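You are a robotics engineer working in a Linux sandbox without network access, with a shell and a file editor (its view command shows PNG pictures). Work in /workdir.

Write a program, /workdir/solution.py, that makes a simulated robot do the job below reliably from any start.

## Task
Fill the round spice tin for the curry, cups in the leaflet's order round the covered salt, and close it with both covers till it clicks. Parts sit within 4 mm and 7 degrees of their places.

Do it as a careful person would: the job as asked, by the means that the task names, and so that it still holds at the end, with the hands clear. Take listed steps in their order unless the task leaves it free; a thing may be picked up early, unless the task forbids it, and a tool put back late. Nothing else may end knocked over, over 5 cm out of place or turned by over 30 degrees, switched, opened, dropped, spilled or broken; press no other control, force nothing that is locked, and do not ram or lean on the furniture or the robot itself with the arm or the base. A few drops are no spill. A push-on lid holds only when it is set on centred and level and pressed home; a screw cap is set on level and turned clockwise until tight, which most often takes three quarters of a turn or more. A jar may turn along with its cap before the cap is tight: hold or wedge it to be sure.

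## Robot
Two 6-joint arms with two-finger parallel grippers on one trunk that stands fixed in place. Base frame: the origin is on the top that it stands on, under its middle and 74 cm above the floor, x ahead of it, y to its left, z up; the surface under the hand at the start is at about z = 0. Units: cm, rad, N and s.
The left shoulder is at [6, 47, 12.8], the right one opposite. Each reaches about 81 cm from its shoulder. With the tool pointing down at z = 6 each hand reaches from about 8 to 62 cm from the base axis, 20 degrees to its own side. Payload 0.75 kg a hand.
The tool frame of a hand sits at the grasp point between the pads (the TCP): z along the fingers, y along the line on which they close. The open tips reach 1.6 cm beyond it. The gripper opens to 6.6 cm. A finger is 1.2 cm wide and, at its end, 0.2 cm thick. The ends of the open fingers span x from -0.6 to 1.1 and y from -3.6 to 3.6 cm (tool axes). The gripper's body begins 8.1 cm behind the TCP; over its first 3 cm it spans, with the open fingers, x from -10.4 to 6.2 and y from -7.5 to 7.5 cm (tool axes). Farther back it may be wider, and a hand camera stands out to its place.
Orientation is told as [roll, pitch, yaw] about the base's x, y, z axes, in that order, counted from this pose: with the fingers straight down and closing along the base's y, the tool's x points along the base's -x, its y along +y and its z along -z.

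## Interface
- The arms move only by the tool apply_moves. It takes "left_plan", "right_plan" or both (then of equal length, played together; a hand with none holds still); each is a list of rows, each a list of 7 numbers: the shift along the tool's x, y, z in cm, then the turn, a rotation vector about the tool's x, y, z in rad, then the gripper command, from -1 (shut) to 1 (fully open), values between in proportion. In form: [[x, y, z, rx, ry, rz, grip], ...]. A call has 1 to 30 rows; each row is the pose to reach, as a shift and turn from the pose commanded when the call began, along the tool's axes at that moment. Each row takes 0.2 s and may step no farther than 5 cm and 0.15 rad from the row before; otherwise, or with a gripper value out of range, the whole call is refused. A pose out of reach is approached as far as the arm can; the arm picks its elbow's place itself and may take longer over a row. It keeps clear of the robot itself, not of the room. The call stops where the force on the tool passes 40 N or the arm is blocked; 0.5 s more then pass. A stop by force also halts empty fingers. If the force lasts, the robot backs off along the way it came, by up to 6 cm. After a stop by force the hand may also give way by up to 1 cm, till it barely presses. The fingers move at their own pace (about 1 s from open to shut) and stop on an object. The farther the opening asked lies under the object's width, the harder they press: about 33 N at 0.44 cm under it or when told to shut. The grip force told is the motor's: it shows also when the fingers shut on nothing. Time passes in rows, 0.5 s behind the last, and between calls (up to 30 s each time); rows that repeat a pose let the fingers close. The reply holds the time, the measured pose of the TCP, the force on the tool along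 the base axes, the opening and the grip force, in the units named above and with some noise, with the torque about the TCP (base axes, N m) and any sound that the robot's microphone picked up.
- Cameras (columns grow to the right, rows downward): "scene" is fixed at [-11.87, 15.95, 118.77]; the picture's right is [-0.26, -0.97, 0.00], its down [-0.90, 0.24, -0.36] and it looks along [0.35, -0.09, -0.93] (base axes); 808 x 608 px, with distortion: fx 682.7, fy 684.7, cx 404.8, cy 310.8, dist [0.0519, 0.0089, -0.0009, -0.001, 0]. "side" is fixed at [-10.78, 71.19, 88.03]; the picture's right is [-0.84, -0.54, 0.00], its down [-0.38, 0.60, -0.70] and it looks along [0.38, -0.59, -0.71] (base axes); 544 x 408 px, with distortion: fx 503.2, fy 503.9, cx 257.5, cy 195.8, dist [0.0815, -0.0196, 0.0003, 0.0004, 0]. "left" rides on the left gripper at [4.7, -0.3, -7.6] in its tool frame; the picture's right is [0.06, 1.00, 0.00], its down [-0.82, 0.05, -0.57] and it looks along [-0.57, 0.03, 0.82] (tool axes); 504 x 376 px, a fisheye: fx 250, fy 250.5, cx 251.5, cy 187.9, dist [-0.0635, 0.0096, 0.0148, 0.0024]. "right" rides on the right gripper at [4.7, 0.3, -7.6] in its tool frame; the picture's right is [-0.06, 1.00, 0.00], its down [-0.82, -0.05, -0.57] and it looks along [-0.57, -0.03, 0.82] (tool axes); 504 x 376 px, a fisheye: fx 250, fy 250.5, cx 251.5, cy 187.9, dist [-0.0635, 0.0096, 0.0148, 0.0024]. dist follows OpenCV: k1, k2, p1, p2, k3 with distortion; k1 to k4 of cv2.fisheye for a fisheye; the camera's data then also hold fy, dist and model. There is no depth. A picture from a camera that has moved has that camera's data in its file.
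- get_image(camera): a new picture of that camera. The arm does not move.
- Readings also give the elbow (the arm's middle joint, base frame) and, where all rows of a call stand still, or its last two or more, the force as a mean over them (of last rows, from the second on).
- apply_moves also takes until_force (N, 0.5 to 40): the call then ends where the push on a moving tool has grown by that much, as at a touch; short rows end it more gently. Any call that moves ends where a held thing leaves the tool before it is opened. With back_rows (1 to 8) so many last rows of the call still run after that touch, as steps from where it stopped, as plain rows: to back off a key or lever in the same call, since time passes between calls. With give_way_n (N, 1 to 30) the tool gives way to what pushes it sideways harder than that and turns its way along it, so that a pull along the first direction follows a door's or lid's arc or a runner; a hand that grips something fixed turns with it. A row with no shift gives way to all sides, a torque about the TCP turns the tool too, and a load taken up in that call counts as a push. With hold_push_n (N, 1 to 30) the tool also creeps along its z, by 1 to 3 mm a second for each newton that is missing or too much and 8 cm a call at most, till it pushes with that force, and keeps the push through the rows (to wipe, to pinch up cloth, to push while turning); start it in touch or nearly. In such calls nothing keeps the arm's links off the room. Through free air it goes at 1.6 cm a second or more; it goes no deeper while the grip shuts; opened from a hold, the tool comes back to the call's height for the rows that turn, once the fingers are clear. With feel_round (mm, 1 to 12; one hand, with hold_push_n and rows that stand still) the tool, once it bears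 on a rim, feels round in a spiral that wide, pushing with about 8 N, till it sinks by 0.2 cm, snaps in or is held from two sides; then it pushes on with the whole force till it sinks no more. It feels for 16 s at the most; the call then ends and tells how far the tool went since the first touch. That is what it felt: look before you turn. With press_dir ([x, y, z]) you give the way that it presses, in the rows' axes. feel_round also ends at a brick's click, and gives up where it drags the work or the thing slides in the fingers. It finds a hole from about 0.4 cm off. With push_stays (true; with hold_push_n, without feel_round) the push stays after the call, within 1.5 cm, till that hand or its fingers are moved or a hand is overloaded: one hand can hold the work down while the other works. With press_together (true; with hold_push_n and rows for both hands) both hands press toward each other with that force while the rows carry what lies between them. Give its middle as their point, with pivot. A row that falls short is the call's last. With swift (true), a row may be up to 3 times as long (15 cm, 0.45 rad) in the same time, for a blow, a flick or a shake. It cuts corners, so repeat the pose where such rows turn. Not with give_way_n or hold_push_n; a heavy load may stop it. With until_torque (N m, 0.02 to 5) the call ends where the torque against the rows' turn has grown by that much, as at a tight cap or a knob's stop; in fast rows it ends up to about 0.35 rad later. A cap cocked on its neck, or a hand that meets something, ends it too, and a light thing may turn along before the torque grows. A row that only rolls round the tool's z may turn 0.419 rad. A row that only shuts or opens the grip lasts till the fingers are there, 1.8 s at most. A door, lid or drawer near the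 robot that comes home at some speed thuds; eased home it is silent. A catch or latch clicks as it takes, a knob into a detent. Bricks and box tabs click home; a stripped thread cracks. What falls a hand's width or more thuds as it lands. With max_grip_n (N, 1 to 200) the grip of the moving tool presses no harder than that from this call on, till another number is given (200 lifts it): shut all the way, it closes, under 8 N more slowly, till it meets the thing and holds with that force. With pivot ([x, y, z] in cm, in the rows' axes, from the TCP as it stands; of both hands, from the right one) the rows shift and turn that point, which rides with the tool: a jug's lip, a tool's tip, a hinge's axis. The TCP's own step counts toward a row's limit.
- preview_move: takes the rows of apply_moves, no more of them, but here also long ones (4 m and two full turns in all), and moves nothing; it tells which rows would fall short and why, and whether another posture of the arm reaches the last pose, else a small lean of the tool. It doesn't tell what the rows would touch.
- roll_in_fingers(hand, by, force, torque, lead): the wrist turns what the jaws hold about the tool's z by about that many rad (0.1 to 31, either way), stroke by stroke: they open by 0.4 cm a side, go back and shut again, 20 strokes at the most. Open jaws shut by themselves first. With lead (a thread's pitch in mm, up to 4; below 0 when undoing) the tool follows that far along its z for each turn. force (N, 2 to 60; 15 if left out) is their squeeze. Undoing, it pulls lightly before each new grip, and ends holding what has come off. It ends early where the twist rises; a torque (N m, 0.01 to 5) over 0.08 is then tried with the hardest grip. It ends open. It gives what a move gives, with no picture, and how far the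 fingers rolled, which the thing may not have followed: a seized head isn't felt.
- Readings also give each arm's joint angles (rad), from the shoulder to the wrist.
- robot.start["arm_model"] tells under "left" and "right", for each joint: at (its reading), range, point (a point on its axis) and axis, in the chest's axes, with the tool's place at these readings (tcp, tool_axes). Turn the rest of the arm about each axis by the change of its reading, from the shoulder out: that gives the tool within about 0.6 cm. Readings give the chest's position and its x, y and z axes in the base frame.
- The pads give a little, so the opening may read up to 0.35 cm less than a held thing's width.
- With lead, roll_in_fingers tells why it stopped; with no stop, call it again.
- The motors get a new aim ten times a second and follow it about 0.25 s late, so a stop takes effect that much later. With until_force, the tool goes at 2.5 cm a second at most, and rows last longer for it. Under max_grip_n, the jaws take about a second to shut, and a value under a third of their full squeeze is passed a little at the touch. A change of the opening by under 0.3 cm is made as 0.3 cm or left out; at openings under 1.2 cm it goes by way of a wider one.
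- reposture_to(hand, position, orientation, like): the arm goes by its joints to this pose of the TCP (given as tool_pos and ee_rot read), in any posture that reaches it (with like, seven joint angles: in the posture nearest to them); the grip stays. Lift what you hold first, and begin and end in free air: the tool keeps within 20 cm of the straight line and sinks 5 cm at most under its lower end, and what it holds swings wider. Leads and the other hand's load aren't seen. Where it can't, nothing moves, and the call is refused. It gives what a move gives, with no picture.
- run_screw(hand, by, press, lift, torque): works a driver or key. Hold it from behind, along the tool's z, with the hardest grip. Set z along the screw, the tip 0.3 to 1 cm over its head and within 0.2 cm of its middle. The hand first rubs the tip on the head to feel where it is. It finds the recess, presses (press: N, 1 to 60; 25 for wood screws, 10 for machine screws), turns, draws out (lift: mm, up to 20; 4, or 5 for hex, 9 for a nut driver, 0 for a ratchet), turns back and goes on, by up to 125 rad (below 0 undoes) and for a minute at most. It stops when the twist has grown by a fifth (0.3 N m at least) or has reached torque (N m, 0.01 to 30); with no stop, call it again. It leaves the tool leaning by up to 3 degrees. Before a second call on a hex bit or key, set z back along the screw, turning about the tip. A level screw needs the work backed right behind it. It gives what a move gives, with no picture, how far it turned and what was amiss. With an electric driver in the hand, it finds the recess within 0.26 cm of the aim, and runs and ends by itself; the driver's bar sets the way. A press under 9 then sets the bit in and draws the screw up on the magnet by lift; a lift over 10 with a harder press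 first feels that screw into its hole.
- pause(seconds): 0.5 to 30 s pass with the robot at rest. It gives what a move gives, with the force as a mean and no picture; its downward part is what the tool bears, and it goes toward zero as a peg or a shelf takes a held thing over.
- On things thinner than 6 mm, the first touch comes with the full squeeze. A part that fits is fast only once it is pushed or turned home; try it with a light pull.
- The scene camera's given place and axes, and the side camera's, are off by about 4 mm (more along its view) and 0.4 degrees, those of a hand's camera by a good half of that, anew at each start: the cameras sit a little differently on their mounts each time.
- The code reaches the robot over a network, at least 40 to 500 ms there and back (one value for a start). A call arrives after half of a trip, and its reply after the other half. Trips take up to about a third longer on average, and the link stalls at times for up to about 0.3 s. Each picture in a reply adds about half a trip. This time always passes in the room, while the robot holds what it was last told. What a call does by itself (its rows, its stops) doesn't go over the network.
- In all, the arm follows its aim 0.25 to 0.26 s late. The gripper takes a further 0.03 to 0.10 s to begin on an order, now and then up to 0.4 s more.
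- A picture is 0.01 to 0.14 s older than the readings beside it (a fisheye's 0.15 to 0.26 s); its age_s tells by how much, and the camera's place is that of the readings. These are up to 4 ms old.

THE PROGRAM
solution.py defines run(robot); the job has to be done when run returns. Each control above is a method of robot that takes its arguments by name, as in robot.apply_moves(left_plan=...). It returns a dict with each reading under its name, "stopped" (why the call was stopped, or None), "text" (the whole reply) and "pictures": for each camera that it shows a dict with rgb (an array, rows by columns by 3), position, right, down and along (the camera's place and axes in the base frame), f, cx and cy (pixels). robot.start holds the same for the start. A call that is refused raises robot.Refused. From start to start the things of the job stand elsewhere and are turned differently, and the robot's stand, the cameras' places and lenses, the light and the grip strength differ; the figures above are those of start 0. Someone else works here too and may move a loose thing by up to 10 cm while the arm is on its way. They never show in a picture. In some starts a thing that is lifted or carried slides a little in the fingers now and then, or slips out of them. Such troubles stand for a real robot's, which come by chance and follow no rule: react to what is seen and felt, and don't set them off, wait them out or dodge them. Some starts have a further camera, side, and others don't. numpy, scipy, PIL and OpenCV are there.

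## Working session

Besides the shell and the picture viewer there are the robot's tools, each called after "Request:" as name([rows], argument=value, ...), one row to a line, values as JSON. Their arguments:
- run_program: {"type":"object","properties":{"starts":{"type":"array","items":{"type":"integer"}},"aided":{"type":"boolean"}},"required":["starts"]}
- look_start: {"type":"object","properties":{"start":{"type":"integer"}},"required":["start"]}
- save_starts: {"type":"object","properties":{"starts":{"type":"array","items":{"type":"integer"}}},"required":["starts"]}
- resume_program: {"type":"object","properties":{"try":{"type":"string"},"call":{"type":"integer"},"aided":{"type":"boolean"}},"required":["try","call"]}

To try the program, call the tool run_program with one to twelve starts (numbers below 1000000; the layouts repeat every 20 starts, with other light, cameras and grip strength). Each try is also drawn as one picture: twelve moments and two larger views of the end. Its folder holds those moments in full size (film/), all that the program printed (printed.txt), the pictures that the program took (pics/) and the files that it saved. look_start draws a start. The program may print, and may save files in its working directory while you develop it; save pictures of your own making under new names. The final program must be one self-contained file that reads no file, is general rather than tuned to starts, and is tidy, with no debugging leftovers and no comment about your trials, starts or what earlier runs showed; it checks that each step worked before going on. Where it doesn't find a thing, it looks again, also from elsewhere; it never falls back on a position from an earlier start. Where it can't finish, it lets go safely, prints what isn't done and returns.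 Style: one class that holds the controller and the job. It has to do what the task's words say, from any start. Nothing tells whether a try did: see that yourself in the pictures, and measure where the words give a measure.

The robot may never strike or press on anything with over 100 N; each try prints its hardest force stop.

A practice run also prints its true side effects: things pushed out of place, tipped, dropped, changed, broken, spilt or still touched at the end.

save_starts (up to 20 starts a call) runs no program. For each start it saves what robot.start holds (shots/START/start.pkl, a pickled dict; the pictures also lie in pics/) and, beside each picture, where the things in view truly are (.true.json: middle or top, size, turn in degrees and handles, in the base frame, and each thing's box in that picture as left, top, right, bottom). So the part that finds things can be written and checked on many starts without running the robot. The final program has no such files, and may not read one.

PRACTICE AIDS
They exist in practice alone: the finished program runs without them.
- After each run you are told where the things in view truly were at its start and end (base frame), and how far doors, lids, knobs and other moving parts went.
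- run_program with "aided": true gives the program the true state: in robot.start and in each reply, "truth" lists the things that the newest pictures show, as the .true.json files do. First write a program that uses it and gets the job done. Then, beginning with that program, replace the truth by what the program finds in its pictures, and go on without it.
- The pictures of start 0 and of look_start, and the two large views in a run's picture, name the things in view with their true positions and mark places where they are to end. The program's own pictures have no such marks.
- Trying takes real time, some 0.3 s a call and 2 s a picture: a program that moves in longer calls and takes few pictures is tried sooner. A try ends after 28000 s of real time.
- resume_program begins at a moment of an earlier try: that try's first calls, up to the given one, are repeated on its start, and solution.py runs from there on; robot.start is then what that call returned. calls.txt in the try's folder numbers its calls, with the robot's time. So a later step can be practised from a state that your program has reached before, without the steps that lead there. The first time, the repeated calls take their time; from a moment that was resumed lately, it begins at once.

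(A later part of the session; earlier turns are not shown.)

```bash
cd /workdir && cat src/3_motion.py
```

```text
    # ---- Room to move

    def clearance(self, points, ignored=None, walk_in=True):
        """Least gap between each set of points and all that stands about. A set begins with a fingertip."""
        heights = points[..., 2]

        def off(centre):
            return np.linalg.norm(points[..., :2] - centre[:2], axis=-1)

        gaps = [np.where(heights < 0.3, heights, 99), corner_gap(off(np.zeros(2)) - 5.8, heights - 9), off(np.zeros(2)) - 3]
        for arm in self.arms.values():
            gaps += [corner_gap(off(arm.shoulder) - 11, heights - 2), corner_gap(off(arm.shoulder) - 10.8, heights - 18)]
        for thing in self.standing():
            if thing is ignored:
                continue
            shape, away, above = thing.shape, off(self.place_of(thing)), heights - thing.z
            gap = corner_gap(away - shape.radius, above - shape.body)
            if thing.name == TIN and walk_in:
                within = np.minimum(corner_gap(TIN_BORE - away, above - shape.body),
                                    corner_gap(LEDGE_RADIUS - away, above - LEDGE_TOP))
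                gap = np.where(away[..., :1] < shape.radius, within, gap)
            elif shape.height > shape.body:
                gap = np.minimum(gap, corner_gap(away - shape.width / 2, above - shape.height))
            gaps.append(gap)
        if self.leaflet:
            local = (points - self.leaflet.place) @ turn(self.leaflet.yaw * UP)
            in_front = local[..., 2] * np.sin(LEAFLET.lean) - local[..., 0] * np.cos(LEAFLET.lean)
            gaps.append(np.max([in_front, np.abs(local[..., 1]) - LEAFLET.half_width, heights - LEAFLET.height,
                                local[..., 0] - LEAFLET.depth], axis=0) - 1)
        return np.min(gaps, axis=(0, -1))

    @staticmethod
    def held_points(arm):
        """Points on the held part, in the tool frame."""
        held, shape = arm.held, arm.held.thing.shape
        outline = np.vstack([circle(shape.radius, height, 36) for height in (0, shape.body)])
        across = unit(np.cross([0.3, 0.8, 0.5], held.up))
        return held.offset + outline @ np.array([across, np.cross(held.up, across), held.up])

    def load_points(self, arm):
        """Points on the hand and on what it holds, in the tool frame."""
        if not arm.held:
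            return hand_points(FULLY_OPEN)
        return np.vstack([hand_points(arm.held.width), self.held_points(arm)])

    def posture(self, arm, pose, near=None):
        """Joint readings for a pose that is comfortably within reach, or None."""
        wrist = pose[0] - WRIST * pose[1][:, 2] - arm.shoulder
        if np.linalg.norm(wrist) > REACH + 0.5:
            return None
        if near is None:
            first = bearing(arm.tcp - arm.shoulder)
            roll = wrap(heading_of(pose[1]) - bearing(wrist)) - wrap(heading_of(arm.tool) - first)
            near = arm.zero.copy()
            near[0] += np.sign(arm.directions[0, 2]) * wrap(bearing(wrist) - first)
            near[5] += np.sign(arm.directions[5, 2]) * roll
        joints = self.joints_for(arm, *pose, near)
        if joints is None or np.any(joints < arm.limits[:, 0] + 0.06) or np.any(joints > arm.limits[:, 1] - 0.06):
            return None
        return joints if joints[2] > 0.35 and joints[4] > 0.3 else None

    @staticmethod
    def sweep(arm, start, goal, pull, rise):
        """Poses from start to goal that swing round the shoulder, drawn in and raised on the way."""
        def polar(pose):
            ray, heading = pose[0] - arm.shoulder, heading_of(pose[1])
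            azimuth = bearing(ray)
            roll = wrap(heading - bearing(ray - WRIST * pose[1][:, 2]))
            return np.r_[np.hypot(*ray[:2]), azimuth, pose[0][2], azimuth + roll + wrap(heading - azimuth - roll),
                         turn_vector(turn(-heading * UP) @ pose[1] @ POINTING_DOWN)]

        def pose_at(share):
            radius, azimuth, height, heading, *tilt = first + share * (last - first)
            bulge = np.sqrt(max(np.sin(np.pi * share), 0))
            place = arm.shoulder * [1, 1, 0] + (radius - pull * bulge) * level(azimuth) + (height + rise * bulge) * UP
            return place, turn(heading * UP) @ turn(tilt) @ POINTING_DOWN

        first, last = polar(start), polar(goal)
        shares = (1 - np.cos(np.linspace(0, np.pi, 25))) / 2
        poses = [pose_at(share) for share in shares]
        lengths = np.cumsum([0] + [distance(*pair) + 1e-6 for pair in zip(poses, poses[1:])])
        pace = 2.6 if arm.held else 3.3
        return [pose_at(share) for share in np.interp(eased(lengths[-1], pace) * lengths[-1], lengths, shares)]

    # ---- Moving

    def send(self, arm, rows, **options):
        try:
            self.reading = self.robot.apply_moves(**{arm.hand + "_plan": np.array(rows).tolist()}, **options)
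        except self.robot.Refused as refusal:
            raise Trouble(f"a move was refused: {refusal}") from refusal
        self.listen(self.reading)

    def listen(self, reply):
        self.clicks += any(sound in str(reply.get("heard")) for sound in ("snap", "click"))

    def follow(self, arm, poses, rest=2, free=True, fine=False):
        """Lead the tool through these poses, a row each.

        Each joint is aimed past its goal by its friction, except in a fine correction.
        After a move in free air, what the joints fell short by is added to later aims.
        """
        joints, aims = self.exact_joints(arm), [arm.command]
        for pose in poses:
            wanted = self.joints_for(arm, *pose, joints)
            if wanted is None:
                raise Trouble(f"the {arm.hand} hand can't reach that far")
            if not fine:
                lag = FRICTION_LAG + LAG_BY_REACH * np.linalg.norm((pose[0] - arm.shoulder)[:2])
                arm.play = np.clip(arm.play + 6 * (wanted - joints), -lag, lag)
            joints = wanted
            last, aim = aims[-1], self.forward(arm, wanted + arm.bias + arm.play)[:2]
            count = int(distance(last, aim) / 3.7) + 1
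            aims += [blend(last, aim, (k + 1) / count) for k in range(count)]
        aims = aims[1:] + [aims[-1]] * rest
        for first in range(0, len(aims), 30):
            self.aim(arm, aims[first:first + 30])
        if free:
            arm.bias = np.clip(wanted + arm.bias - self.exact_joints(arm), -0.04, 0.04)

    def aim(self, arm, aims):
        """Command these poses in one call, and check that it ran as asked."""
        place, axes = arm.command
        self.send(arm, [np.r_[(at - place) @ axes, turn_vector(axes.T @ at_axes), arm.grip] for at, at_axes in aims])
        arm.command = aims[-1]
        if self.reading["stopped"]:
            arm.command, arm.play, arm.bias = self.read_pose(arm.hand), np.zeros(6), np.zeros(6)
            raise Trouble(self.reading["stopped"])
        if "out of reach" in self.reading["text"]:
            arm.command = self.forward(arm, self.exact_joints(arm) + arm.bias + arm.play)[:2]
            raise Trouble(f"the {arm.hand} hand fell short of its goal")

    def glide(self, arm, goal, pace=1.5, **options):
        """Move straight to a pose."""
        start = self.tool_pose(arm)
        self.follow(arm, [blend(start, goal, share) for share in eased(distance(start, goal), pace)], **options)

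    def bear_down(self, arm, pose, force):
        """Stay at a pose and push straight down: each joint is aimed off by what it gives under that force."""
        joints = self.joints_for(arm, *pose, self.read_joints(arm))
        give = COMPLIANCE * force * self.forward(arm, joints)[2][2]
        aim = self.forward(arm, joints + arm.bias + arm.play - give)[:2]
        self.aim(arm, [blend(arm.command, aim, share) for share in (0.25, 0.5, 0.75, 1, 1, 1)])

    def centre(self, arm, goal, within):
        """Correct the tool's place till it is this near the goal across, and near enough in height."""
        for _ in range(8):
            place, axes = self.tool_pose(arm)
            miss = goal[0] - place
            if not -0.5 < miss[2] < 0.3 or distance((goal[0], axes), goal) > 0.6:
                self.glide(arm, goal)
            elif np.hypot(*miss[:2]) > within:
                self.follow(arm, [(place + miss * [1, 1, 0], axes)], fine=True)
            else:
                return

    def route(self, arm, goal):
        """Poses that lead to a goal over the top of all that stands about, or None."""
        start, points = self.tool_pose(arm), self.load_points(arm)

        def gaps(poses):
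            return self.clearance(np.array([place + points @ axes.T for place, axes in poses]))

        needed = min(1.2, gaps([start, goal]).min() - 0.3)
        for pull, rise in ((0, 0), (0, 2), (3, 2), (6, 3), (10, 4), (-4, 3), (15, 8), (-8, 8)):
            poses, joints = self.sweep(arm, start, goal, pull, rise), self.read_joints(arm)
            if gaps(poses).min() < needed:
                continue
            for pose in poses[1:]:
                joints = self.posture(arm, pose, joints)
                if joints is None:
                    break
            else:
                return poses
        return None

    def travel(self, arm, goal):
        poses = self.route(arm, goal)
        if poses is None:
            raise Trouble(f"the {arm.hand} arm has no free way")
        self.follow(arm, poses)

    @staticmethod
    def grip_for(opening):
        return 2 * min(opening / FULLY_OPEN, 1) - 1

    def set_fingers(self, arm, opening, **options):
        arm.grip = self.grip_for(opening)
        self.send(arm, [[0] * 6 + [arm.grip]] * 3, **options)

    def rise(self, arm, margin=0.0):
        """Lift the hand and its load to the height at which they pass over all parts."""
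        place, axes = self.tool_pose(arm)
        top = max([CARRY_HEIGHT] + [thing.z + thing.shape.height + 1.8 for thing in self.standing()])
        lift = (top + margin - (place + self.load_points(arm) @ axes.T)[:, 2].min()) * UP
        if lift[2] < 0.8:
            return
        for pull in (0, 0.5, 1, 2, 4):
            goal = place + lift - pull * level(bearing(place - arm.shoulder)), axes
            if self.posture(arm, goal, self.read_joints(arm)) is not None:
                break
        self.glide(arm, goal, pace=1.2)

    def park(self, arm):
        side = np.sign(arm.shoulder[1])
        goal = arm.shoulder * [1, 1, 0] + 24 * level(0.2 * side) + 22 * UP, tool_axes(-0.3 * side, 0)
        if distance(self.tool_pose(arm), goal) > 4:
            self.travel(arm, goal)
```

```bash
cd /workdir && sed -n 1,300p src/2_model.py
```

```text
class SpiceTinJob:
    """The controller and the job."""

    def __init__(self, robot):
        self.robot = robot
        self.reading = robot.start
        self.fixed_cameras = [name for name in robot.start["pictures"] if name not in HANDS]
        self.state, self.covariance = np.zeros(0), np.zeros((0, 0))
        self.arms = {hand: self.make_arm(hand) for hand in HANDS}
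        self.camera_slots = {name: self.add_state([0.5] * 3 + [0.006] * 3) for name in self.fixed_cameras}
        self.things = {name: Record(name=name, shape=shape, slot=self.add_state([1.0, 1.0]), z=0.0, where=None,
                                    lost_at=np.array([35.0, 0, 0]), lost=False, clicked=False, failed=[]) for name, shape in SHAPES.items()}
        self.tin, self.turn_slot = self.things[TIN], self.add_state([0.1])[0]
        self.leaflet, self.surveyed = None, False
        self.seat_votes, self.seats_read = 0, False
        self.clicks, self.upset = 0, False

    # ---- Arms and their errors

    def add_state(self, spreads):
        """Add unknowns to the filter and return their indices."""
        first = len(self.state)
        self.state = np.r_[self.state, np.zeros(len(spreads))]
        self.covariance = np.pad(self.covariance, (0, len(spreads)))
        slot = np.arange(first, len(self.state))
        self.covariance[slot, slot] = np.square(spreads)
        return slot

    def make_arm(self, hand):
        start = self.robot.start
        model, chest, picture = start["arm_model"][hand], np.array(start["chest position"]), start["pictures"][hand]
        place, axes = self.read_pose(hand)
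        points = np.array(model["point"])[JOINTS] + chest
        arm = Record(
            hand=hand, zero=np.array(model["at"])[JOINTS], limits=np.array(model["range"])[JOINTS], points=points,
            directions=np.array(model["axis"])[JOINTS], shoulder=points[1], tcp=np.array(model["tcp"]) + chest,
            tool=Rotation.from_matrix(np.array(model["tool_axes"]).T).as_matrix(),
            lens=axes.T @ (picture["position"] - place), lens_axes=axes.T @ self.picture_axes(picture),
            lens_error=np.zeros(3), command=(place, axes), grip=1.0, bias=np.zeros(6), play=np.zeros(6),
            last_seen=None, held=None, calibrated=False,
            joint_slot=self.add_state(np.radians([1.3, 1.1, 1.1, 3.0, 2.2, 1.2])),
            base_slot=self.add_state([0.25] * 3), lens_slot=self.add_state([0.08] * 3 + [0.003] * 3),
            local_slot=self.add_state([0.1] * 3 + [0.004] * 3))
        # The joints' errors largely cancel at the fingertips.
        block = np.ix_(arm.joint_slot, arm.joint_slot)
        moves = self.forward(arm, arm.zero)[2][:3]
        self.covariance[block] = np.linalg.inv(np.linalg.inv(self.covariance[block]) + moves.T @ moves / 0.7 ** 2)
        return arm

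    def read_pose(self, hand):
        axes = Rotation.from_euler("xyz", self.reading[hand + "_ee_rot"]).as_matrix() @ POINTING_DOWN
        return np.array(self.reading[hand + "_tool_pos"]), axes

    def read_joints(self, arm):
        return np.array(self.reading[arm.hand + "_joint angles"])[JOINTS]

    def opening(self, arm):
        return self.reading[arm.hand + "_opening"]

    @staticmethod
    def forward(arm, joints):
        """Place, axes and Jacobian of the tool, and the points of the joints."""
        axes, shift, points, directions = np.eye(3), np.zeros(3), [], []
        for point, direction, angle in zip(arm.points, arm.directions, joints - arm.zero):
            points.append(axes @ point + shift)
            directions.append(axes @ direction)
            axes = axes @ turn(direction * angle)
            shift = points[-1] - axes @ point
        place, points, directions = axes @ arm.tcp + shift, np.array(points), np.array(directions)
        return place, axes @ arm.tool, np.vstack([np.cross(directions, place - points).T, directions.T]), points

    def inverse(self, arm, place, axes, joints):
        """Joint angles near `joints` that give this pose, or None."""
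        weights = np.array([1, 1, 1, 20, 20, 20])
        for _ in range(40):
            at, at_axes, jacobian, _ = self.forward(arm, joints)
            error = np.r_[place - at, turn_vector(axes @ at_axes.T)] * weights
            if np.abs(error).max() < 2e-3:
                return joints
            jacobian = jacobian * weights[:, None]
            step = np.linalg.solve(jacobian.T @ jacobian + 0.01 * np.eye(6), jacobian.T @ error)
            joints = joints + step * min(1, 0.3 / np.abs(step).max())
        return None

    def exact_joints(self, arm):
        """The joint readings, refined by the reading of the tool's pose."""
        joints = self.inverse(arm, *self.read_pose(arm.hand), self.read_joints(arm))
        return self.read_joints(arm) if joints is None else joints

    def corrected(self, arm, place, axes, joints, state):
        """The true pose that belongs to a read one."""
        read = self.forward(arm, joints)
        true = self.forward(arm, joints + state[arm.joint_slot])
        local = state[arm.local_slot]
        return (place + true[0] - read[0] + state[arm.base_slot] + local[:3],
                turn(local[3:]) @ true[1] @ read[1].T @ axes)

    def tool_pose(self, arm):
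        return self.corrected(arm, *self.read_pose(arm.hand), self.read_joints(arm), self.state)

    def joints_for(self, arm, place, axes, near):
        """Joint readings at which the tool truly has this pose, or None."""
        error, local = self.state[arm.joint_slot], self.state[arm.local_slot]
        joints = self.inverse(arm, place - self.state[arm.base_slot] - local[:3], turn(-local[3:]) @ axes,
                              near + error)
        return None if joints is None else joints - error

    # ---- Pictures

    @staticmethod
    def picture_axes(picture):
        return Rotation.from_matrix(np.array([picture["right"], picture["down"], picture["along"]]).T).as_matrix()

    def take(self, camera):
        reply = self.robot.get_image(camera=camera)
        self.listen(reply)
        return self.make_view(camera, reply["pictures"][camera])

    def make_view(self, camera, picture):
        """A picture with its camera, and with the features that the finders use."""
        rgb = picture["rgb"].astype(np.float32)
        soft = cv2.GaussianBlur(rgb, (0, 0), 0.7)
        blue = (soft[..., 2] - soft[..., 0]) / (soft[..., 2] + soft[..., 0] + 20)
        table = np.median(soft[blue >= min(0.14, np.percentile(blue, 98))], axis=0)
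        view = Record(
            camera=camera, arm=self.arms.get(camera), fisheye=picture["model"] == "fisheye", dist=picture["dist"],
            focal=np.array([picture["f"], picture["fy"]]), centre=np.array([picture["cx"], picture["cy"]]),
            read=(np.array(picture["position"]), self.picture_axes(picture)), table=table,
            red=rgb[..., 0].copy(), white=rgb.min(2), bright=rgb.max(2), colour=np.log((soft + 8) / (table + 8)),
            blue=np.clip(blue / max((table[2] - table[0]) / (table[2] + table[0] + 20), 0.1), 0, 1))
        if view.arm:
            view.joints = self.read_joints(view.arm)
            self.loosen(view.arm, view.joints)
        if view.arm and not view.arm.calibrated and self.opening(view.arm) > FULLY_OPEN - 0.2:
            self.calibrate_lens(view)
        view.place, view.axes = self.camera_pose(view, self.state)
        self.mask_robot(view)
        return view

    def loosen(self, arm, joints):
        """Forget an arm's local error as far as it has moved since its last picture."""
        if arm.last_seen is not None:
            keep = 0.97 * np.exp(-np.linalg.norm(joints - arm.last_seen))
            slot = arm.local_slot
            self.state[slot] *= keep
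            self.covariance[slot] *= keep
            self.covariance[:, slot] *= keep
            self.covariance[slot, slot] += (1 - keep ** 2) * np.square([0.1] * 3 + [0.004] * 3)
        arm.last_seen = joints

    def camera_pose(self, view, state):
        place, axes = view.read
        arm = view.arm
        if arm is None:
            error = state[self.camera_slots[view.camera]]
            return place + error[:3], turn(error[3:]) @ axes
        axes = axes @ arm.lens_axes.T
        place, axes = self.corrected(arm, place - axes @ arm.lens, axes, view.joints, state)
        lens, lens_axes = self.lens_pose(arm, state)
        return place + axes @ lens, axes @ lens_axes

    @staticmethod
    def lens_pose(arm, state):
        """The pose of a hand's camera in the tool frame."""
        error = state[arm.lens_slot]
        return arm.lens + arm.lens_error + error[:3], turn(error[3:]) @ arm.lens_axes

    def camera_jacobian(self, view, state):
        """How the camera shifts and turns with each unknown."""
        arm = view.arm
        slots = np.r_[arm.joint_slot, arm.base_slot, arm.lens_slot, arm.local_slot] if arm \
            else self.camera_slots[view.camera]
        place, axes = self.camera_pose(view, state)
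        jacobian = np.zeros((6, len(state)))
        for index in slots:
            nudged = state.copy()
            nudged[index] += 1e-4
            moved, turned = self.camera_pose(view, nudged)
            jacobian[:, index] = np.r_[moved - place, turn_vector(turned @ axes.T)] / 1e-4
        return jacobian

    @staticmethod
    def mask(view, pixels):
        hull = cv2.convexHull(np.round(pixels).astype(np.int32))
        cv2.fillConvexPoly(view.clear, hull, 0)
        cv2.polylines(view.clear, [hull], True, 0, 5)

    def mask_robot(self, view):
        """Mark the pixels that are inside the picture and not covered by the robot."""
        height, width = view.red.shape
        view.clear = np.pad(np.ones((height - 10, width - 10), np.uint8), 5)
        if view.arm:
            rows, columns = np.indices((height, width))
            view.clear[np.hypot(columns - view.centre[0], rows - view.centre[1]) > 1.02 * view.focal[0]] = 0
            opening, (lens, lens_axes) = self.opening(view.arm), self.lens_pose(view.arm, self.state)
            for side in (-1, 1):
                outer = finger_points(opening, side)
                inner = outer * [1, 0, 1] + [0, TIP[1] + side * opening / 2, 0]
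                self.mask(view, to_pixels(view, (np.vstack([outer, inner]) - lens) @ lens_axes))
            return
        cube = box([-1, 1], [-1, 1], [-1, 1])
        for arm in self.arms.values():
            place, axes = self.tool_pose(arm)
            joints = self.forward(arm, self.read_joints(arm))[3]
            self.mask(view, project(view, place + hand_points(self.opening(arm)) @ axes.T))
            for first, second in ((1, 2), (2, 4)):
                self.mask(view, project(view, np.vstack([joints[first] + 3 * cube, joints[second] + 3 * cube])))

    def calibrate_lens(self, view):
        """Find where a hand's camera sits on its mount, from the outline of the open fingers."""
        arm, half = view.arm, self.opening(view.arm) / 2
        back, across = np.linspace(0.3, 3.6, 12), np.linspace(0.05, 0.6, 8)
        lines = []
        for side in (-1, 1):
            inside = np.array([0.3, side * half, 0.6])
            lines += [(np.c_[-0.143 - 0.304 * back, TIP[1] + side * (half + 0.07 * back), TIP[2] - back], inside),
                      (box(across, [TIP[1] + side * half], [TIP[2]]), inside),
                      (np.c_[0.8 + 0.2 * back, TIP[1] + side * (half + 0.377 + 0.43 * back), TIP[2] - back], inside)]
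        points = np.vstack([line for line, _ in lines])

        def pixels_of(tool_points, error):
            return to_pixels(view, (tool_points - arm.lens - error) @ arm.lens_axes)

        def misses(error):
            return np.r_[((pixels_of(points, error) - edges) * normals).sum(1) * found, 1.2 * error]

        error = np.zeros(3)
        for reach in (18, 12, 6, 3, 2):
            normals = np.vstack([outward_normals(pixels_of(line, error), pixels_of(inside, error), closed=False)
                                 for line, inside in lines])
            edges, found = find_edges(view, pixels_of(points, error), normals, reach, "finger")
            error = least_squares(misses, error, loss="cauchy", f_scale=max(0.4, reach / 4)).x
        if np.mean(found & (np.abs(misses(error)[:-3]) < 1)) > 0.75:
            arm.lens_error, arm.calibrated = error, True

    # ---- Measuring the parts

    def seat_of(self, thing, state):
        """Where a part belongs, seen from the tin's middle."""
        if thing.name not in CUPS[1:]:
            return np.zeros(3)
        return SEAT_PITCH * level(state[self.turn_slot] - self.leaflet.order.index(thing.name) * np.pi / 3)

    def place_of(self, thing, state=None):
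        """The middle of a part's underside. In the tin, the filter holds only how far it is off its seat."""
        state = self.state if state is None else state
        place = np.r_[state[thing.slot], thing.z]
        return place + self.place_of(self.tin, state) + self.seat_of(thing, state) if thing.where == "tin" else place

    def reset(self, slot, values, spread):
        self.state[slot] = values
        self.covariance[slot] = 0
        self.covariance[:, slot] = 0
        self.covariance[slot, slot] = spread ** 2

    def put_on_table(self, thing, place, spread):
        self.reset(thing.slot, place[:2], spread)
        thing.where, thing.z = "table", 0.0

    def put_in_tin(self, thing):
        """Map a part in its seat, and allow for the tin having been nudged."""
        self.reset(thing.slot, 0, 0.12)
        thing.where, thing.z = "tin", RESTING_HEIGHT[thing.name]
        self.covariance[self.tin.slot, self.tin.slot] += 0.12 ** 2
        self.covariance[self.turn_slot, self.turn_slot] += 0.012 ** 2

    def lose(self, thing, near=None):
        thing.lost_at = self.place_of(thing) if near is None else near
        thing.where, thing.lost = None, True

    def standing(self):
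        return [thing for thing in self.things.values() if thing.where in ("table", "tin")]

    def hidden_by(self, thing, view, points):
        """Which points lie behind a part, or behind the tin's wall."""
        radius, depths = thing.shape.radius, np.maximum(thing.z + thing.shape.body - points[..., 2:], 0)
        start = (points - self.place_of(thing))[..., :2]
        ray = (view.place - points)[..., :2] * depths / (view.place[2] - points[..., 2:])
        share = np.clip(-(start * ray).sum(-1) / ((ray * ray).sum(-1) + 1e-9), 0, 1)
        crosses = (np.linalg.norm(start + ray * share[..., None], axis=-1) < radius + 0.1) & (depths[..., 0] > 0.1)
        if thing is self.tin:
            crosses &= np.linalg.norm([start, start + ray], axis=-1).max(0) > radius - 0.5
        return crosses

    def in_sight(self, view, points, owner=None):
        """Which points show in the picture, hidden neither by the robot nor by another part."""
        seen = sample(view.clear, project(view, points), cv2.INTER_NEAREST) > 0
        seen &= unit(view.place - points)[..., 2] > 0.25
        for other in self.standing():
            if other is not owner and other.z + other.shape.body > points[..., 2].min() + 0.1:
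                seen &= ~self.hidden_by(other, view, points)
        return seen

    def against_table(self, view, points):
        """Which points have the table for their background, and not the leaflet."""
        if not self.leaflet:
            return np.ones(len(points), bool)
        ground = view.place + (points - view.place) * view.place[2] / (view.place[2] - points[:, 2:])
        local = (ground - self.leaflet.place) @ turn(self.leaflet.yaw * UP)
        return (local[:, 0] < -1) | (np.abs(local[:, 1]) > LEAFLET.half_width + 5)
```

```bash
cd /workdir && sed -n 300,570p src/2_model.py
```

```text
        return (local[:, 0] < -1) | (np.abs(local[:, 1]) > LEAFLET.half_width + 5)

    def fit_map(self, view, things):
        """Fit the filter's unknowns to the rings of these parts in one picture.

        Returns the state, its covariance and, for each part in view, the share of its ring that fits.
        """
        size = len(self.state)
        prior = np.zeros((size + len(things),) * 2)
        prior[:size, :size] = np.linalg.inv(self.covariance)
        prior[size:, size:] = np.eye(len(things)) / 0.3 ** 2
        change, covariance, reaches, shares = np.zeros(len(prior)), self.covariance, {}, {}
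        camera = self.camera_jacobian(view, self.state)
        for _ in range(7):
            state = self.state + change[:size]
            view.place, view.axes = self.camera_pose(view, state)
            rows, misses, weights, scales = [], [], [], []
            for index, thing in enumerate(things):
                count = 120 if thing.shape.radius > 5 else 48
                points = self.place_of(thing, state) + circle(*thing.shape.ring, count)
                pixels, seen = project(view, points), self.in_sight(view, points, thing)
                shares.pop(thing.name, None)
                if seen.sum() < count / 5 or np.ptp(pixels, axis=0).min() < 16:
                    continue
                normals = outward_normals(pixels, pixels.mean(0))[seen]
                points, pixels = points[seen], pixels[seen]
                slope = np.stack([((project(view, points + 0.01 * axis) - pixels) * normals).sum(1) / 0.01
                                  for axis in np.eye(3)], 1)
                row = np.zeros((len(points), len(prior)))
                row[:, :size] = -np.c_[slope, np.cross(points - view.place, slope)] @ camera
                row[:, thing.slot] = slope[:, :2]
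                if thing.where == "tin":
                    row[:, self.tin.slot] = slope[:, :2]
                    row[:, self.turn_slot] = slope @ np.cross(UP, self.seat_of(thing, state))
                spread = np.sqrt(((row[:, :size] @ covariance) * row[:, :size]).sum(1).max())
                reach = min(max(3 * spread + 1.5, 0.55 * reaches.get(thing.name, 0), 2), 26)
                if reach > 0.8 * np.ptp(pixels, axis=0).max():
                    continue
                reaches[thing.name] = reach
                on_table = self.against_table(view, points) & (thing.where == "table")
                edges, found = find_edges(view, pixels, normals, reach, thing.shape.edge, on_table)
                row[:, size + index] = 1
                miss = ((edges - pixels) * normals).sum(1) - change[size + index]
                noise = 0.4 + 0.025 * np.linalg.norm(slope, axis=1).mean()
                shares[thing.name] = np.mean(found & (np.abs(miss) < 0.4 + 1.3 * noise))
                rows.append(row[found])
                misses.append(miss[found] + row[found] @ change)
                weights.append(np.full(found.sum(), 16 / count / noise ** 2))
                scales.append(np.full(found.sum(), max(0.6, reach / 4)))
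            if not rows:
                break
            rows, misses, weights, scales = (np.concatenate(part) for part in (rows, misses, weights, scales))
            for attempt in range(5):
                trust = weights / (1 + ((misses - rows @ change) / scales / (1 if attempt else 3)) ** 2)
                information = prior + rows.T @ (rows * trust[:, None])
                change = np.linalg.solve(information, rows.T @ (misses * trust))
            covariance = np.linalg.inv(information)[:size, :size]
        return self.state + change[:size], (covariance + covariance.T) / 2, shares

    def measure(self, view):
        """Update the filter from a picture. Returns the names seen in their places and those missed there."""
        things, missed = self.standing(), set()
        for thing in things:
            self.covariance[thing.slot, thing.slot] += 0.01 ** 2
        while True:
            state, covariance, shares = self.fit_map(view, things)
            poor = {name for name, share in shares.items() if share < 0.45}
            if not poor:
                break
            worst = min(shares.values())
            missed |= {name for name in poor if shares[name] < worst + 0.15}
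            things = [thing for thing in things if thing.name not in missed]
        self.state, self.covariance = state, covariance
        view.place, view.axes = self.camera_pose(view, state)
        return set(shares), missed

    def measure_held(self, view):
        """See whether the held part has slid or turned between the pads since it was gripped."""
        held, field = view.arm.held, edge_field(view, 0.4)
        camera = Record(**vars(view))
        camera.place, camera.axes = self.lens_pose(view.arm, self.state)
        offset, up = held.gripped

        def poses(changes):
            turns = Rotation.from_rotvec(changes[:, 3:] * [0, 1, 0])
            return TIP + changes[:, :3] + turns.apply(offset - TIP), turns.apply(up)

        def score(changes):
            agreed, shown = edge_support(camera, field, held.thing.name, *poses(changes), 32)
            return agreed / (shown + 0.2) - 0.08 * np.log1p(((changes / [0.1, 0.04, 0.15, 0.025]) ** 2).sum(1))

        spreads = np.array([0.25, 0.04, 0.4, 0.1])
        starts = np.random.default_rng(0).normal(size=(2000, 4)) * spreads * np.linspace(0, 1.5, 2000)[:, None]
        (held.offset,), (held.up,) = poses(climb(score, starts, spreads / 3, 6)[:1])

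    @staticmethod
    def sag(shape, ups):
        """How far a tilted part reaches below its middle."""
        return shape.radius * np.hypot(ups[..., 0], ups[..., 1]) + shape.body / 2 * np.abs(ups[..., 2])

    def pose_scorer(self, thing, spot, views, blur, count):
        """A function that tells how well the pictures bear out guesses at a part's middle and axis."""
        shape = thing.shape
        fields = [edge_field(view, max(0.6, blur * view.focal[0] / np.linalg.norm(view.place - spot))) for view in views]

        def score(guesses, by_edges=1):
            middles, ups = guesses[:, :3], unit(guesses[:, 3:])
            places, edges, colours = middles - ups * shape.body / 2, 0, 0
            for view, field in zip(views, fields):
                hidden = partial(self.hidden_by, self.tin, view)
                edges += edge_support(view, field, thing.name, places, ups, count, hidden)
                colours += colour_support(view, thing.name, places, ups, hidden)
            sunk = np.maximum(self.sag(shape, ups) - middles[:, 2], shape.body / 2 - self.clearance(middles[:, None]))
            return (by_edges * edges[0] / (edges[1] + 0.4 * len(views)) + 0.2 * colours[0] / (colours[1] + 1)
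                    - np.maximum(sunk - 0.4, 0) - np.maximum(-0.4 - ups[:, 2], 0))
        return score

    def find_pose(self, thing, spot, views):
        """Search near a spot for a part that may lie any way. Returns the best score, the middle and the axis."""
        shape, random, count = thing.shape, np.random.default_rng(0), 30000
        tilts = random.choice([0, np.pi / 2, np.pi / 2], count) * (shape is CUP)
        tilts += random.normal(size=count) * random.choice([0.03, 0.3], count)
        azimuths = random.uniform(0, 2 * np.pi, count)
        ups = np.c_[np.sin(tilts) * np.cos(azimuths), np.sin(tilts) * np.sin(azimuths), np.cos(tilts)]
        heights = self.sag(shape, ups) + np.where(random.random(count) < 0.6, 0.2, random.uniform(0, 7, count))
        guesses = np.c_[spot[:2] + random.normal(size=(count, 2)) * random.choice([1.5, 5, 5], (count, 1)), heights, ups]
        spreads = np.repeat([0.7, 0.7 / shape.radius], 3)
        guesses = climb(self.pose_scorer(thing, spot, views, 0.2, 16), guesses, spreads, 5)
        score = self.pose_scorer(thing, spot, views, 0.07, 32)
        best = climb(score, guesses, spreads / 3, 6)[:1]
        both = np.vstack([best, best * np.repeat([1, -1], 3)])
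        return score(best)[0], best[0, :3], unit(both[score(both, by_edges=0).argmax(), 3:])

    def find_discs(self, view, height, inner, outer):
        """Places, the likeliest first, where the blue top shows round the outer radius and not within the inner."""
        cell = 0.2 if outer < 5 else 0.4
        xs, ys = np.arange(-22, 84, cell), np.arange(-84, 84, cell)
        pixels = project(view, box(xs, ys, [height])).reshape(len(xs), len(ys), 2)
        clear = sample(view.clear, pixels, cv2.INTER_NEAREST).astype(np.float32)
        table = np.clip(sample(view.blue, pixels) * 2.5 - 0.5, 0, 1) * clear
        span, gap = int((outer + 2) / cell), 1.25 * cell
        radii = cell * np.hypot(*np.mgrid[-span:span + 1, -span:span + 1])

        def table_share(low, high):
            kernel = ((radii > low) & (radii < high)).astype(np.float32)
            kernel /= kernel.sum()
            shown = cv2.filter2D(clear, -1, kernel)
            return cv2.filter2D(table, -1, kernel) / np.maximum(shown, 0.01), shown

        outside, shown = table_share(outer + gap, outer + 3 * gap)
        edge, (inside, shown_inside) = table_share(inner - 3 * gap, inner - gap / 2)[0], table_share(0, inner - gap)
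        score = (outside - edge - inside) * (np.minimum(shown, shown_inside) > 0.6)
        least = 0.6 if inner == outer else 0.35
        peaks = np.argwhere((score > least) & (score == cv2.dilate(score, np.ones((span, span), np.uint8))))
        return [np.array([xs[i], ys[j], 0.0]) for i, j in sorted(peaks, key=lambda peak: -score[tuple(peak)])]

    @staticmethod
    def colours_on(view, centre, radii, count=24):
        """Colours that show on some level circles round a point."""
        pixels = project(view, centre + np.vstack([circle(radius, 0, count) for radius in radii]))
        return sample(view.colour, pixels)[sample(view.clear, pixels, cv2.INTER_NEAREST) > 0]

    def identify(self, view, place, name):
        """Whether the round thing at this place has the colours of that part."""
        shape = SHAPES[name]
        body = self.colours_on(view, place + 0.85 * shape.body * UP, np.array([0.45, 0.55, 0.65]) * shape.radius)
        if len(body) < 30:
            return False
        body = np.median(body, axis=0)
        if shape is CUP:
            middle = self.colours_on(view, place + 2.9 * UP, np.arange(0.3, 1.9, 0.3)).mean(1)
            knob = name in (SALT, "split gram") and np.percentile(middle, 3) < np.median(middle) - 0.45
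            nearest = min(CUP_COLOURS, key=lambda spice: colour_distance(body, CUP_COLOURS[spice]))
            return nearest == name and colour_distance(body, CUP_COLOURS[name]) < 0.4 and not knob
        if name == TIN and any(thing.where == "tin" for thing in self.things.values()):
            return True
        if colour_distance(body - body.mean(), STEEL - STEEL.mean()) > 0.2 or body.mean() < -0.45:
            return False
        if name == TIN:
            floor = [self.colours_on(view, place + 5.6 * UP, [radius], 48).mean(1) for radius in range(3, 8)]
            return np.percentile(np.abs(np.diff(np.concatenate(floor))), 70) > 0.062
        knob = self.colours_on(view, place + (shape.height - 0.4) * UP, [0.1 * shape.width, 0.25 * shape.width])
        if len(knob) < 24:
            return False
        knob = np.median(knob, axis=0) - body
        if name == FLAT_COVER:
            return knob[0] - knob[2] > 0.45
        return knob.mean() < (-0.7 if name == DOME else -0.3)

    def discover(self, view, names):
        """Look for these parts anywhere on the table in one picture. Maps and returns those that are found."""
        discs, found = {}, set()
        for name in names:
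            thing, shape = self.things[name], SHAPES[name]
            others = [other for other in self.standing() if other.where == "table"
                      and (other.name not in names or other.name in found)]
            if shape.ring not in discs:
                discs[shape.ring] = self.find_discs(view, shape.ring[1], shape.radius, shape.radius)
            for place in discs[shape.ring]:
                if any(np.linalg.norm(place - self.place_of(other)) < max(shape.radius, other.shape.radius)
                       for other in others) or not self.identify(view, place, name):
                    continue
                before = self.state.copy(), self.covariance.copy(), thing.where, thing.z
                self.put_on_table(thing, place, 0.8)
                state, covariance, shares = self.fit_map(view, [thing])
                if shares.get(name, 0) > 0.55:
                    self.state, self.covariance = state, covariance
                    found.add(name)
                    break
                self.state, self.covariance, thing.where, thing.z = before
            view.place, view.axes = self.camera_pose(view, self.state)
        return found

    def read_leaflet(self, view):
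        """Find the leaflet and read the spices clockwise from its top."""
        names = list(DISC_COLOURS)
        distances = np.stack([colour_distance(view.colour, DISC_COLOURS[name]) for name in names], -1)
        likeness = np.exp(-(distances / 0.4) ** 2) * view.clear[..., None]
        slope = np.array([np.sin(LEAFLET.lean), 0, np.cos(LEAFLET.lean)])
        face = np.array([slope, [0, -1, 0], [0, 0, 0]])
        discs = np.vstack([np.zeros(3), circle(LEAFLET.pitch, 0, 6)]) + [LEAFLET.centre[1], -LEAFLET.centre[0], 0]
        spots = (discs[:, None] + circle(0.85 * LEAFLET.disc, 0, 8)) @ face

        def match(poses):
            cos, sin = np.cos(poses[:, 2, None, None]), np.sin(poses[:, 2, None, None])
            points = np.stack(np.broadcast_arrays(poses[:, 0, None, None] + cos * spots[..., 0] - sin * spots[..., 1],
                                                  poses[:, 1, None, None] + sin * spots[..., 0] + cos * spots[..., 1],
                                                  spots[..., 2]), -1)
            pixels = project(view, points).reshape(len(poses), -1, 2)
            return np.stack([sample(likeness[..., k].copy(), pixels).reshape(len(poses), 7, -1).mean(2)
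                             for k in range(len(names))], -1)

        def best_of(poses):
            return poses[match(poses).max(1).sum(1).argmax()]

        pose = best_of(np.array([best_of(box(np.arange(35, 85, 1.5), np.arange(-40, 40, 1.5), [yaw]))
                                 for yaw in np.arange(-0.6, 0.61, 0.15)]))
        for step in (0.6, 0.25):
            pose = best_of(pose + step * box(range(-3, 4), range(-3, 4), 0.08 * np.arange(-3, 4)))
        table = match(pose[None])[0]
        slots, spices = linear_sum_assignment(-table)
        if names[spices[0]] == SALT and table[slots, spices].min() > 0.3:
            self.leaflet = Record(place=np.r_[pose[:2], 0], yaw=pose[2], order=[names[k] for k in spices[1:]])

    def seat_pattern(self, view):
        """How well the rims of the six outer seats show for each half degree that the tin may be turned."""
        steps = np.linspace(-10, 10, 201)
        points = self.place_of(self.tin) + box(steps, steps, [SEAT_HEIGHT]).reshape(201, 201, 3)
        shown = self.in_sight(view, points)
        shade = np.log(np.maximum(sample(view.white, project(view, points), cv2.INTER_CUBIC), 0) + 20)
        sharp = cv2.GaussianBlur(shade, (0, 0), 0.65)
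        along_x, along_y = np.gradient(sharp)
        edges = (along_x + 1j * along_y) ** 2 / (along_x ** 2 + along_y ** 2 + 0.02 ** 2)
        ridges = np.clip((sharp - cv2.GaussianBlur(shade, (0, 0), 1.5)) / 0.04, -1, 1)
        features = np.float32(np.dstack([edges.real, edges.imag, ridges, shown]) * shown[..., None])
        rays, centres = circle(1, 0, 48), circle(SEAT_PITCH, 0, 720)[:, None]

        def on_rims(radius):
            return sample(features, 100 + 10 * (centres + radius * rays)[..., 1::-1])

        band, crest = np.mean([on_rims(radius) for radius in np.arange(2.55, 3.4, 0.1)], 0), on_rims(SEAT_RADIUS)
        radial = (rays[:, 0] + 1j * rays[:, 1]) ** 2
        score = band[..., 0] * radial.real + band[..., 1] * radial.imag + crest[..., 2]
        counts = band[..., 3].reshape(6, 120, -1).sum((0, 2))
        return score.reshape(6, 120, -1).sum((0, 2)) / (counts + 30) * (counts.mean() / 288) ** 2
```

```bash
cd /workdir && cat tmp/ed.py && cat dev/chaos.py && cat dev/debug.py && cat dev/ev.sh && ls runs | tail -20
```

```text
def sub(f,a,b):
    f='/workdir/'+f; s=open(f).read(); assert s.count(a)==1,(f,a,s.count(a)); open(f,'w').write(s.replace(a,b))
def between(f,a,b,new):
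    f='/workdir/'+f; s=open(f).read(); assert s.count(a)==1,(a,s.count(a)); i=s.index(a); j=s.index(b,i+1); open(f,'w').write(s[:i]+new+s[j:])
H,M,V,J='src/1_head.py','src/2_model.py','src/3_motion.py','src/4_job.py'


class Chaos(Debug):
    """drops parts on purpose, to practise the recovery"""
    P, ONLY, PHASES = 0.8, None, ('travel', 'over', 'over')
    phase = doom = None

    def lift(s, arm, thing, *a):
        super().lift(arm, thing, *a)
        s.doom = None
        if thing.name not in s.dropped and (s.ONLY is None or thing.name in s.ONLY) and s.rng.random() < s.P:
            s.doom = s.rng.choice(s.PHASES)

    def travel(s, arm, goal):
        s.phase = 'travel'
        try: super().travel(arm, goal)
        finally: s.phase = 'down'

    def aim(s, arm, aims):
        if not (arm.held and s.doom and (s.doom == s.phase or s.doom == 'over' and s.phase == 'travel')) or len(aims) < 6:
            return super().aim(arm, aims)
        k = s.rng.integers(2, len(aims) - 4) if s.doom == 'travel' else max(1, len(aims) - s.rng.integers(5, 9)) if s.doom == 'over' else s.rng.integers(0, 2)
        aims = aims[:k + 3]; thing = arm.held.thing; s.dropped.add(thing.name)
        place, axes = arm.command; g = s.grip_for(thing.shape.width + 1)
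        s.send(arm, [np.r_[(at - place) @ axes, turn_vector(axes.T @ R), -1 if i < k else g] for i, (at, R) in enumerate(aims)])
        arm.command = aims[-1]; s.set_fingers(arm, 0)
        s.log('DROP', thing.name, s.doom, s.held_place(arm)); s.doom = None
        arm.command, arm.play, arm.bias = s.read_pose(arm.hand), np.zeros(6), np.zeros(6)
        raise Trouble('drop ' + thing.name)

    def note(s, t):
        s.log('TROUBLE', t)


def run(robot):
    rec = Recorder(robot)
    job = Chaos(rec); job.out = []; job.dropped = set(); job.rng = np.random.default_rng()
    t0 = _time.process_time()
    try:
        job.work()
    except Exception:
        job.log(traceback.format_exc()); print(traceback.format_exc()[-500:])
    finally:
        print('calls', rec.n, 'time', job.reading['time_s'], 'cpu %.0f' % (_time.process_time() - t0))
        open('log.txt', 'w').write('\n'.join(job.out) + '\n')
        if type(robot).__name__ != 'Replay': pickle.dump((robot.start, rec.calls), open('rec.pkl', 'wb')); pickle.dump(job.snaps, open('snaps.pkl', 'wb'))


# ======== practice only ========
import copy, pickle, traceback, time as _time
np.set_printoptions(precision=2, suppress=True, linewidth=220)
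_NM = {'round spice tin': TIN, 'flat inner cover': FLAT_COVER}


class Recorder:
    def __init__(s, robot):
        s.robot, s.start, s.Refused, s.calls, s.n = robot, robot.start, getattr(robot, 'Refused', Exception), [], 0

    def __getattr__(s, name):
        def call(**kw):
            r = getattr(s.robot, name)(**kw)
            s.n += 1
            k = dict(r)
            k['pictures'] = {c: {**p, 'rgb': cv2.imencode('.png', p['rgb'])[1]} for c, p in r.get('pictures', {}).items()}
            s.calls.append((name, kw, k)); s.last = r
            return r
        return call


class Debug(SpiceTinJob):
    out = []
    snaps = {}
    truth = {}
    washeld = set()

    def note(s, t):
        s.log('TROUBLE', t); print('T', s.robot.n, str(t)[-90:].replace('; the commanded pose is now the measured one', '')[:50])

    def bear_down(s, arm, pose, force):
        super().bear_down(arm, pose, force)
        s.log('  bear', force, s.held_place(arm) - s.target(arm.held.thing), 'F', s.reading[arm.hand + '_mean force'])

    def log(s, *a):
        s.out.append(f'{s.robot.n:4d} {s.reading["time_s"]:6.1f} ' + ' '.join(str(x) for x in a))

    def send(s, arm, rows, **o):
        super().send(arm, rows, **o)
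        ex = [l for l in s.reading['text'].split('\n') if not l.startswith(('left_', 'right_', 'chest', 'time_s', 'left joints', 'right joints'))]
        if ex or o: s.log('   TEXT', o, ex, s.reading['stopped'])

    def follow(s, arm, poses, *a, **o):
        p0 = s.tool_pose(arm)[0]
        r = super().follow(arm, poses, *a, **o)
        p, R = s.tool_pose(arm); h = arm.hand
        s.log('  fine' if o.get('fine') else '  move', h[0], len(poses), 'by', poses[-1][0] - p0, 'err', p - poses[-1][0], np.degrees(turn_vector(R @ poses[-1][1].T)).round(1),
              'F', np.array(s.reading.get(h + '_mean force', s.reading[h + '_contact_force'])).round(0), 'op', s.opening(arm), 'b', (arm.bias * 1000).round().astype(int))
        return r

    def set_fingers(s, arm, opening, **o):
        p0 = s.tool_pose(arm)[0]
        super().set_fingers(arm, opening, **o)
        s.log('  fingers', round(opening, 2), '->', s.opening(arm), s.reading[arm.hand + '_grasp_force'], 'shift', s.tool_pose(arm)[0] - p0)

    def look(s, camera):
        arm = s.arms.get(camera)
        p0 = s.tool_pose(arm)[0] if arm else 0
        snap = copy.deepcopy({k: x for k, x in s.__dict__.items() if k not in ('robot', 'out', 'snaps', 'reading')})
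        v = super().look(camera)
        s.snaps[s.robot.n] = snap; v.n = s.robot.n
        t = ''
        T = s.robot.last.get('truth') or []
        T = T['things'] if isinstance(T, dict) else T
        T = {_NM.get(x['name'], x['name'].replace(' cup', '')): x for x in T}
        if arm:
            p, R = s.tool_pose(arm); t = f'inn {p - p0}'
            if arm.held:
                h = arm.held; up = R @ h.up
                t += f' HELD 1.00{" SLID" * bool(np.linalg.norm(h.offset - h.gripped[0]) > .3)} off {h.offset} at {p + R @ h.offset} tilt {np.degrees(up[:2]).round(1)}'
                if h.thing.name in T:
                    x = T[h.thing.name]; t += f' true {x["centre"][:2]} {x["foot_top_z"]} {x["tilt"]}'
        for k, x in T.items():
            old = s.truth.get(k)
            if old and k in s.things and s.things[k].where != 'hand' and k not in s.washeld and (np.linalg.norm(np.array(x['centre']) - old['centre']) > 0.6 or abs(x['tilt'] - old['tilt']) > 3): s.log('MOVED', k, old['centre'], x['centre'], x['tilt'], old['yaw'], x['yaw'])
            if k in s.washeld and s.things[k].where != 'hand': s.log('   RELEASED', k, x['centre'], x['foot_top_z'], 'tilt', x['tilt'], 'tin', s.truth[TIN]['centre'] if TIN in s.truth else ''); s.washeld.discard(k)
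            s.truth[k] = x
        s.washeld |= {k for k, x in s.things.items() if x.where == 'hand'}
        s.log(' look', camera, len(v.seen), 'missed %s' % v.missed if v.missed else '', t)
        return v

    def pick(s, thing, way):
        s.log('PICK', thing.name, s.place_of(thing), way.arm.hand, 'cost %.1f lean %.0f shift %.2f head %.0f' % (way.cost, np.degrees(way.lean), way.shift, np.degrees(way.first)), 'RELAY %s' % way.spot if way.spot is not None else '')
        return super().pick(thing, way)

    def rise(s, arm, *a):
        if arm.held: s.washeld.add(arm.held.thing.name)
        return super().rise(arm, *a)

    def find_pose(s, thing, spot, views):
        r = super().find_pose(thing, spot, views); x = s.truth.get(thing.name, {})
        s.log('POSE', thing.name, 'at', spot[:2], 'score %.2f' % r[0], 'mid', r[1], 'up', r[2], 'tilt %.0f' % np.degrees(np.arccos(r[2][2])), 'true', x.get('centre'), x.get('tilt'), 'views', [v.n for v in views])
        return r

    def plan_rescue(s, thing, mid, up, *a):
        w = super().plan_rescue(thing, mid, up, *a)
        s.log('RESCUE', thing.name, w.arm.hand, 'cost %.1f slant %.0f' % (w.cost, np.degrees(slant_of(up @ w.pose[1]))), 'open', w.opening, 'lean', w.lean and round(np.degrees(w.lean))); return w

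    def examine(s, thing, spot, *a):
        r = super().examine(thing, spot, *a); s.log('EXAMINED', thing.name, spot[:2], r, thing.where); return r

    def read_seats(s):
        super().read_seats(); s.log('SEATS %.1f' % np.degrees(s.state[s.turn_slot]), 'true', (s.truth[TIN]['yaw'] + 60) % 60 - 30 if TIN in s.truth else '')

    def put(s, thing, way, *a):
        s.log('PUT', thing.name, s.target(thing), 'head %.0f' % np.degrees(way.last))
        r = super().put(thing, way, *a)
        s.log('DONE', thing.name, 'off', s.place_of(thing) - s.target(thing), 'turn %.1f' % np.degrees(s.state[s.turn_slot]), (s.truth[TIN]['yaw'] + 60) % 60 - 30 if TIN in s.truth else '')
        return r


def run(robot):
    rec = Recorder(robot)
    job = Debug(rec); job.out = []
    t0 = _time.process_time()
    try:
        job.work()
    except Exception:
        job.log(traceback.format_exc()); print(traceback.format_exc()[-500:])
    finally:
        print('calls', rec.n, 'time', job.reading['time_s'], 'cpu %.0f' % (_time.process_time() - t0))
        open('log.txt', 'w').write('\n'.join(job.out) + '\n')
        if type(robot).__name__ != 'Replay': pickle.dump((robot.start, rec.calls), open('rec.pkl', 'wb')); pickle.dump(job.snaps, open('snaps.pkl', 'wb'))
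#!/bin/bash
for r in "$@"; do echo "== $r"; grep -E "TROUBLE|MOVED|POSE|RESCUE|EXAMINED|SLID|DROP|Error" $r/log.txt | grep -v "TROUBLE drop" | sed 's/; the commanded pose is now the measured one//; s/  */ /g' | cut -c1-${W:-200}; done
014_start14
014_start15
014_start16
014_start17
015_start10
015_start17
015_start18
015_start19
015_start2
015_start8
016_start0
016_start2
016_start5
016_start8
017_start1
017_start10
017_start3
017_start4
017_start6
017_start7
```

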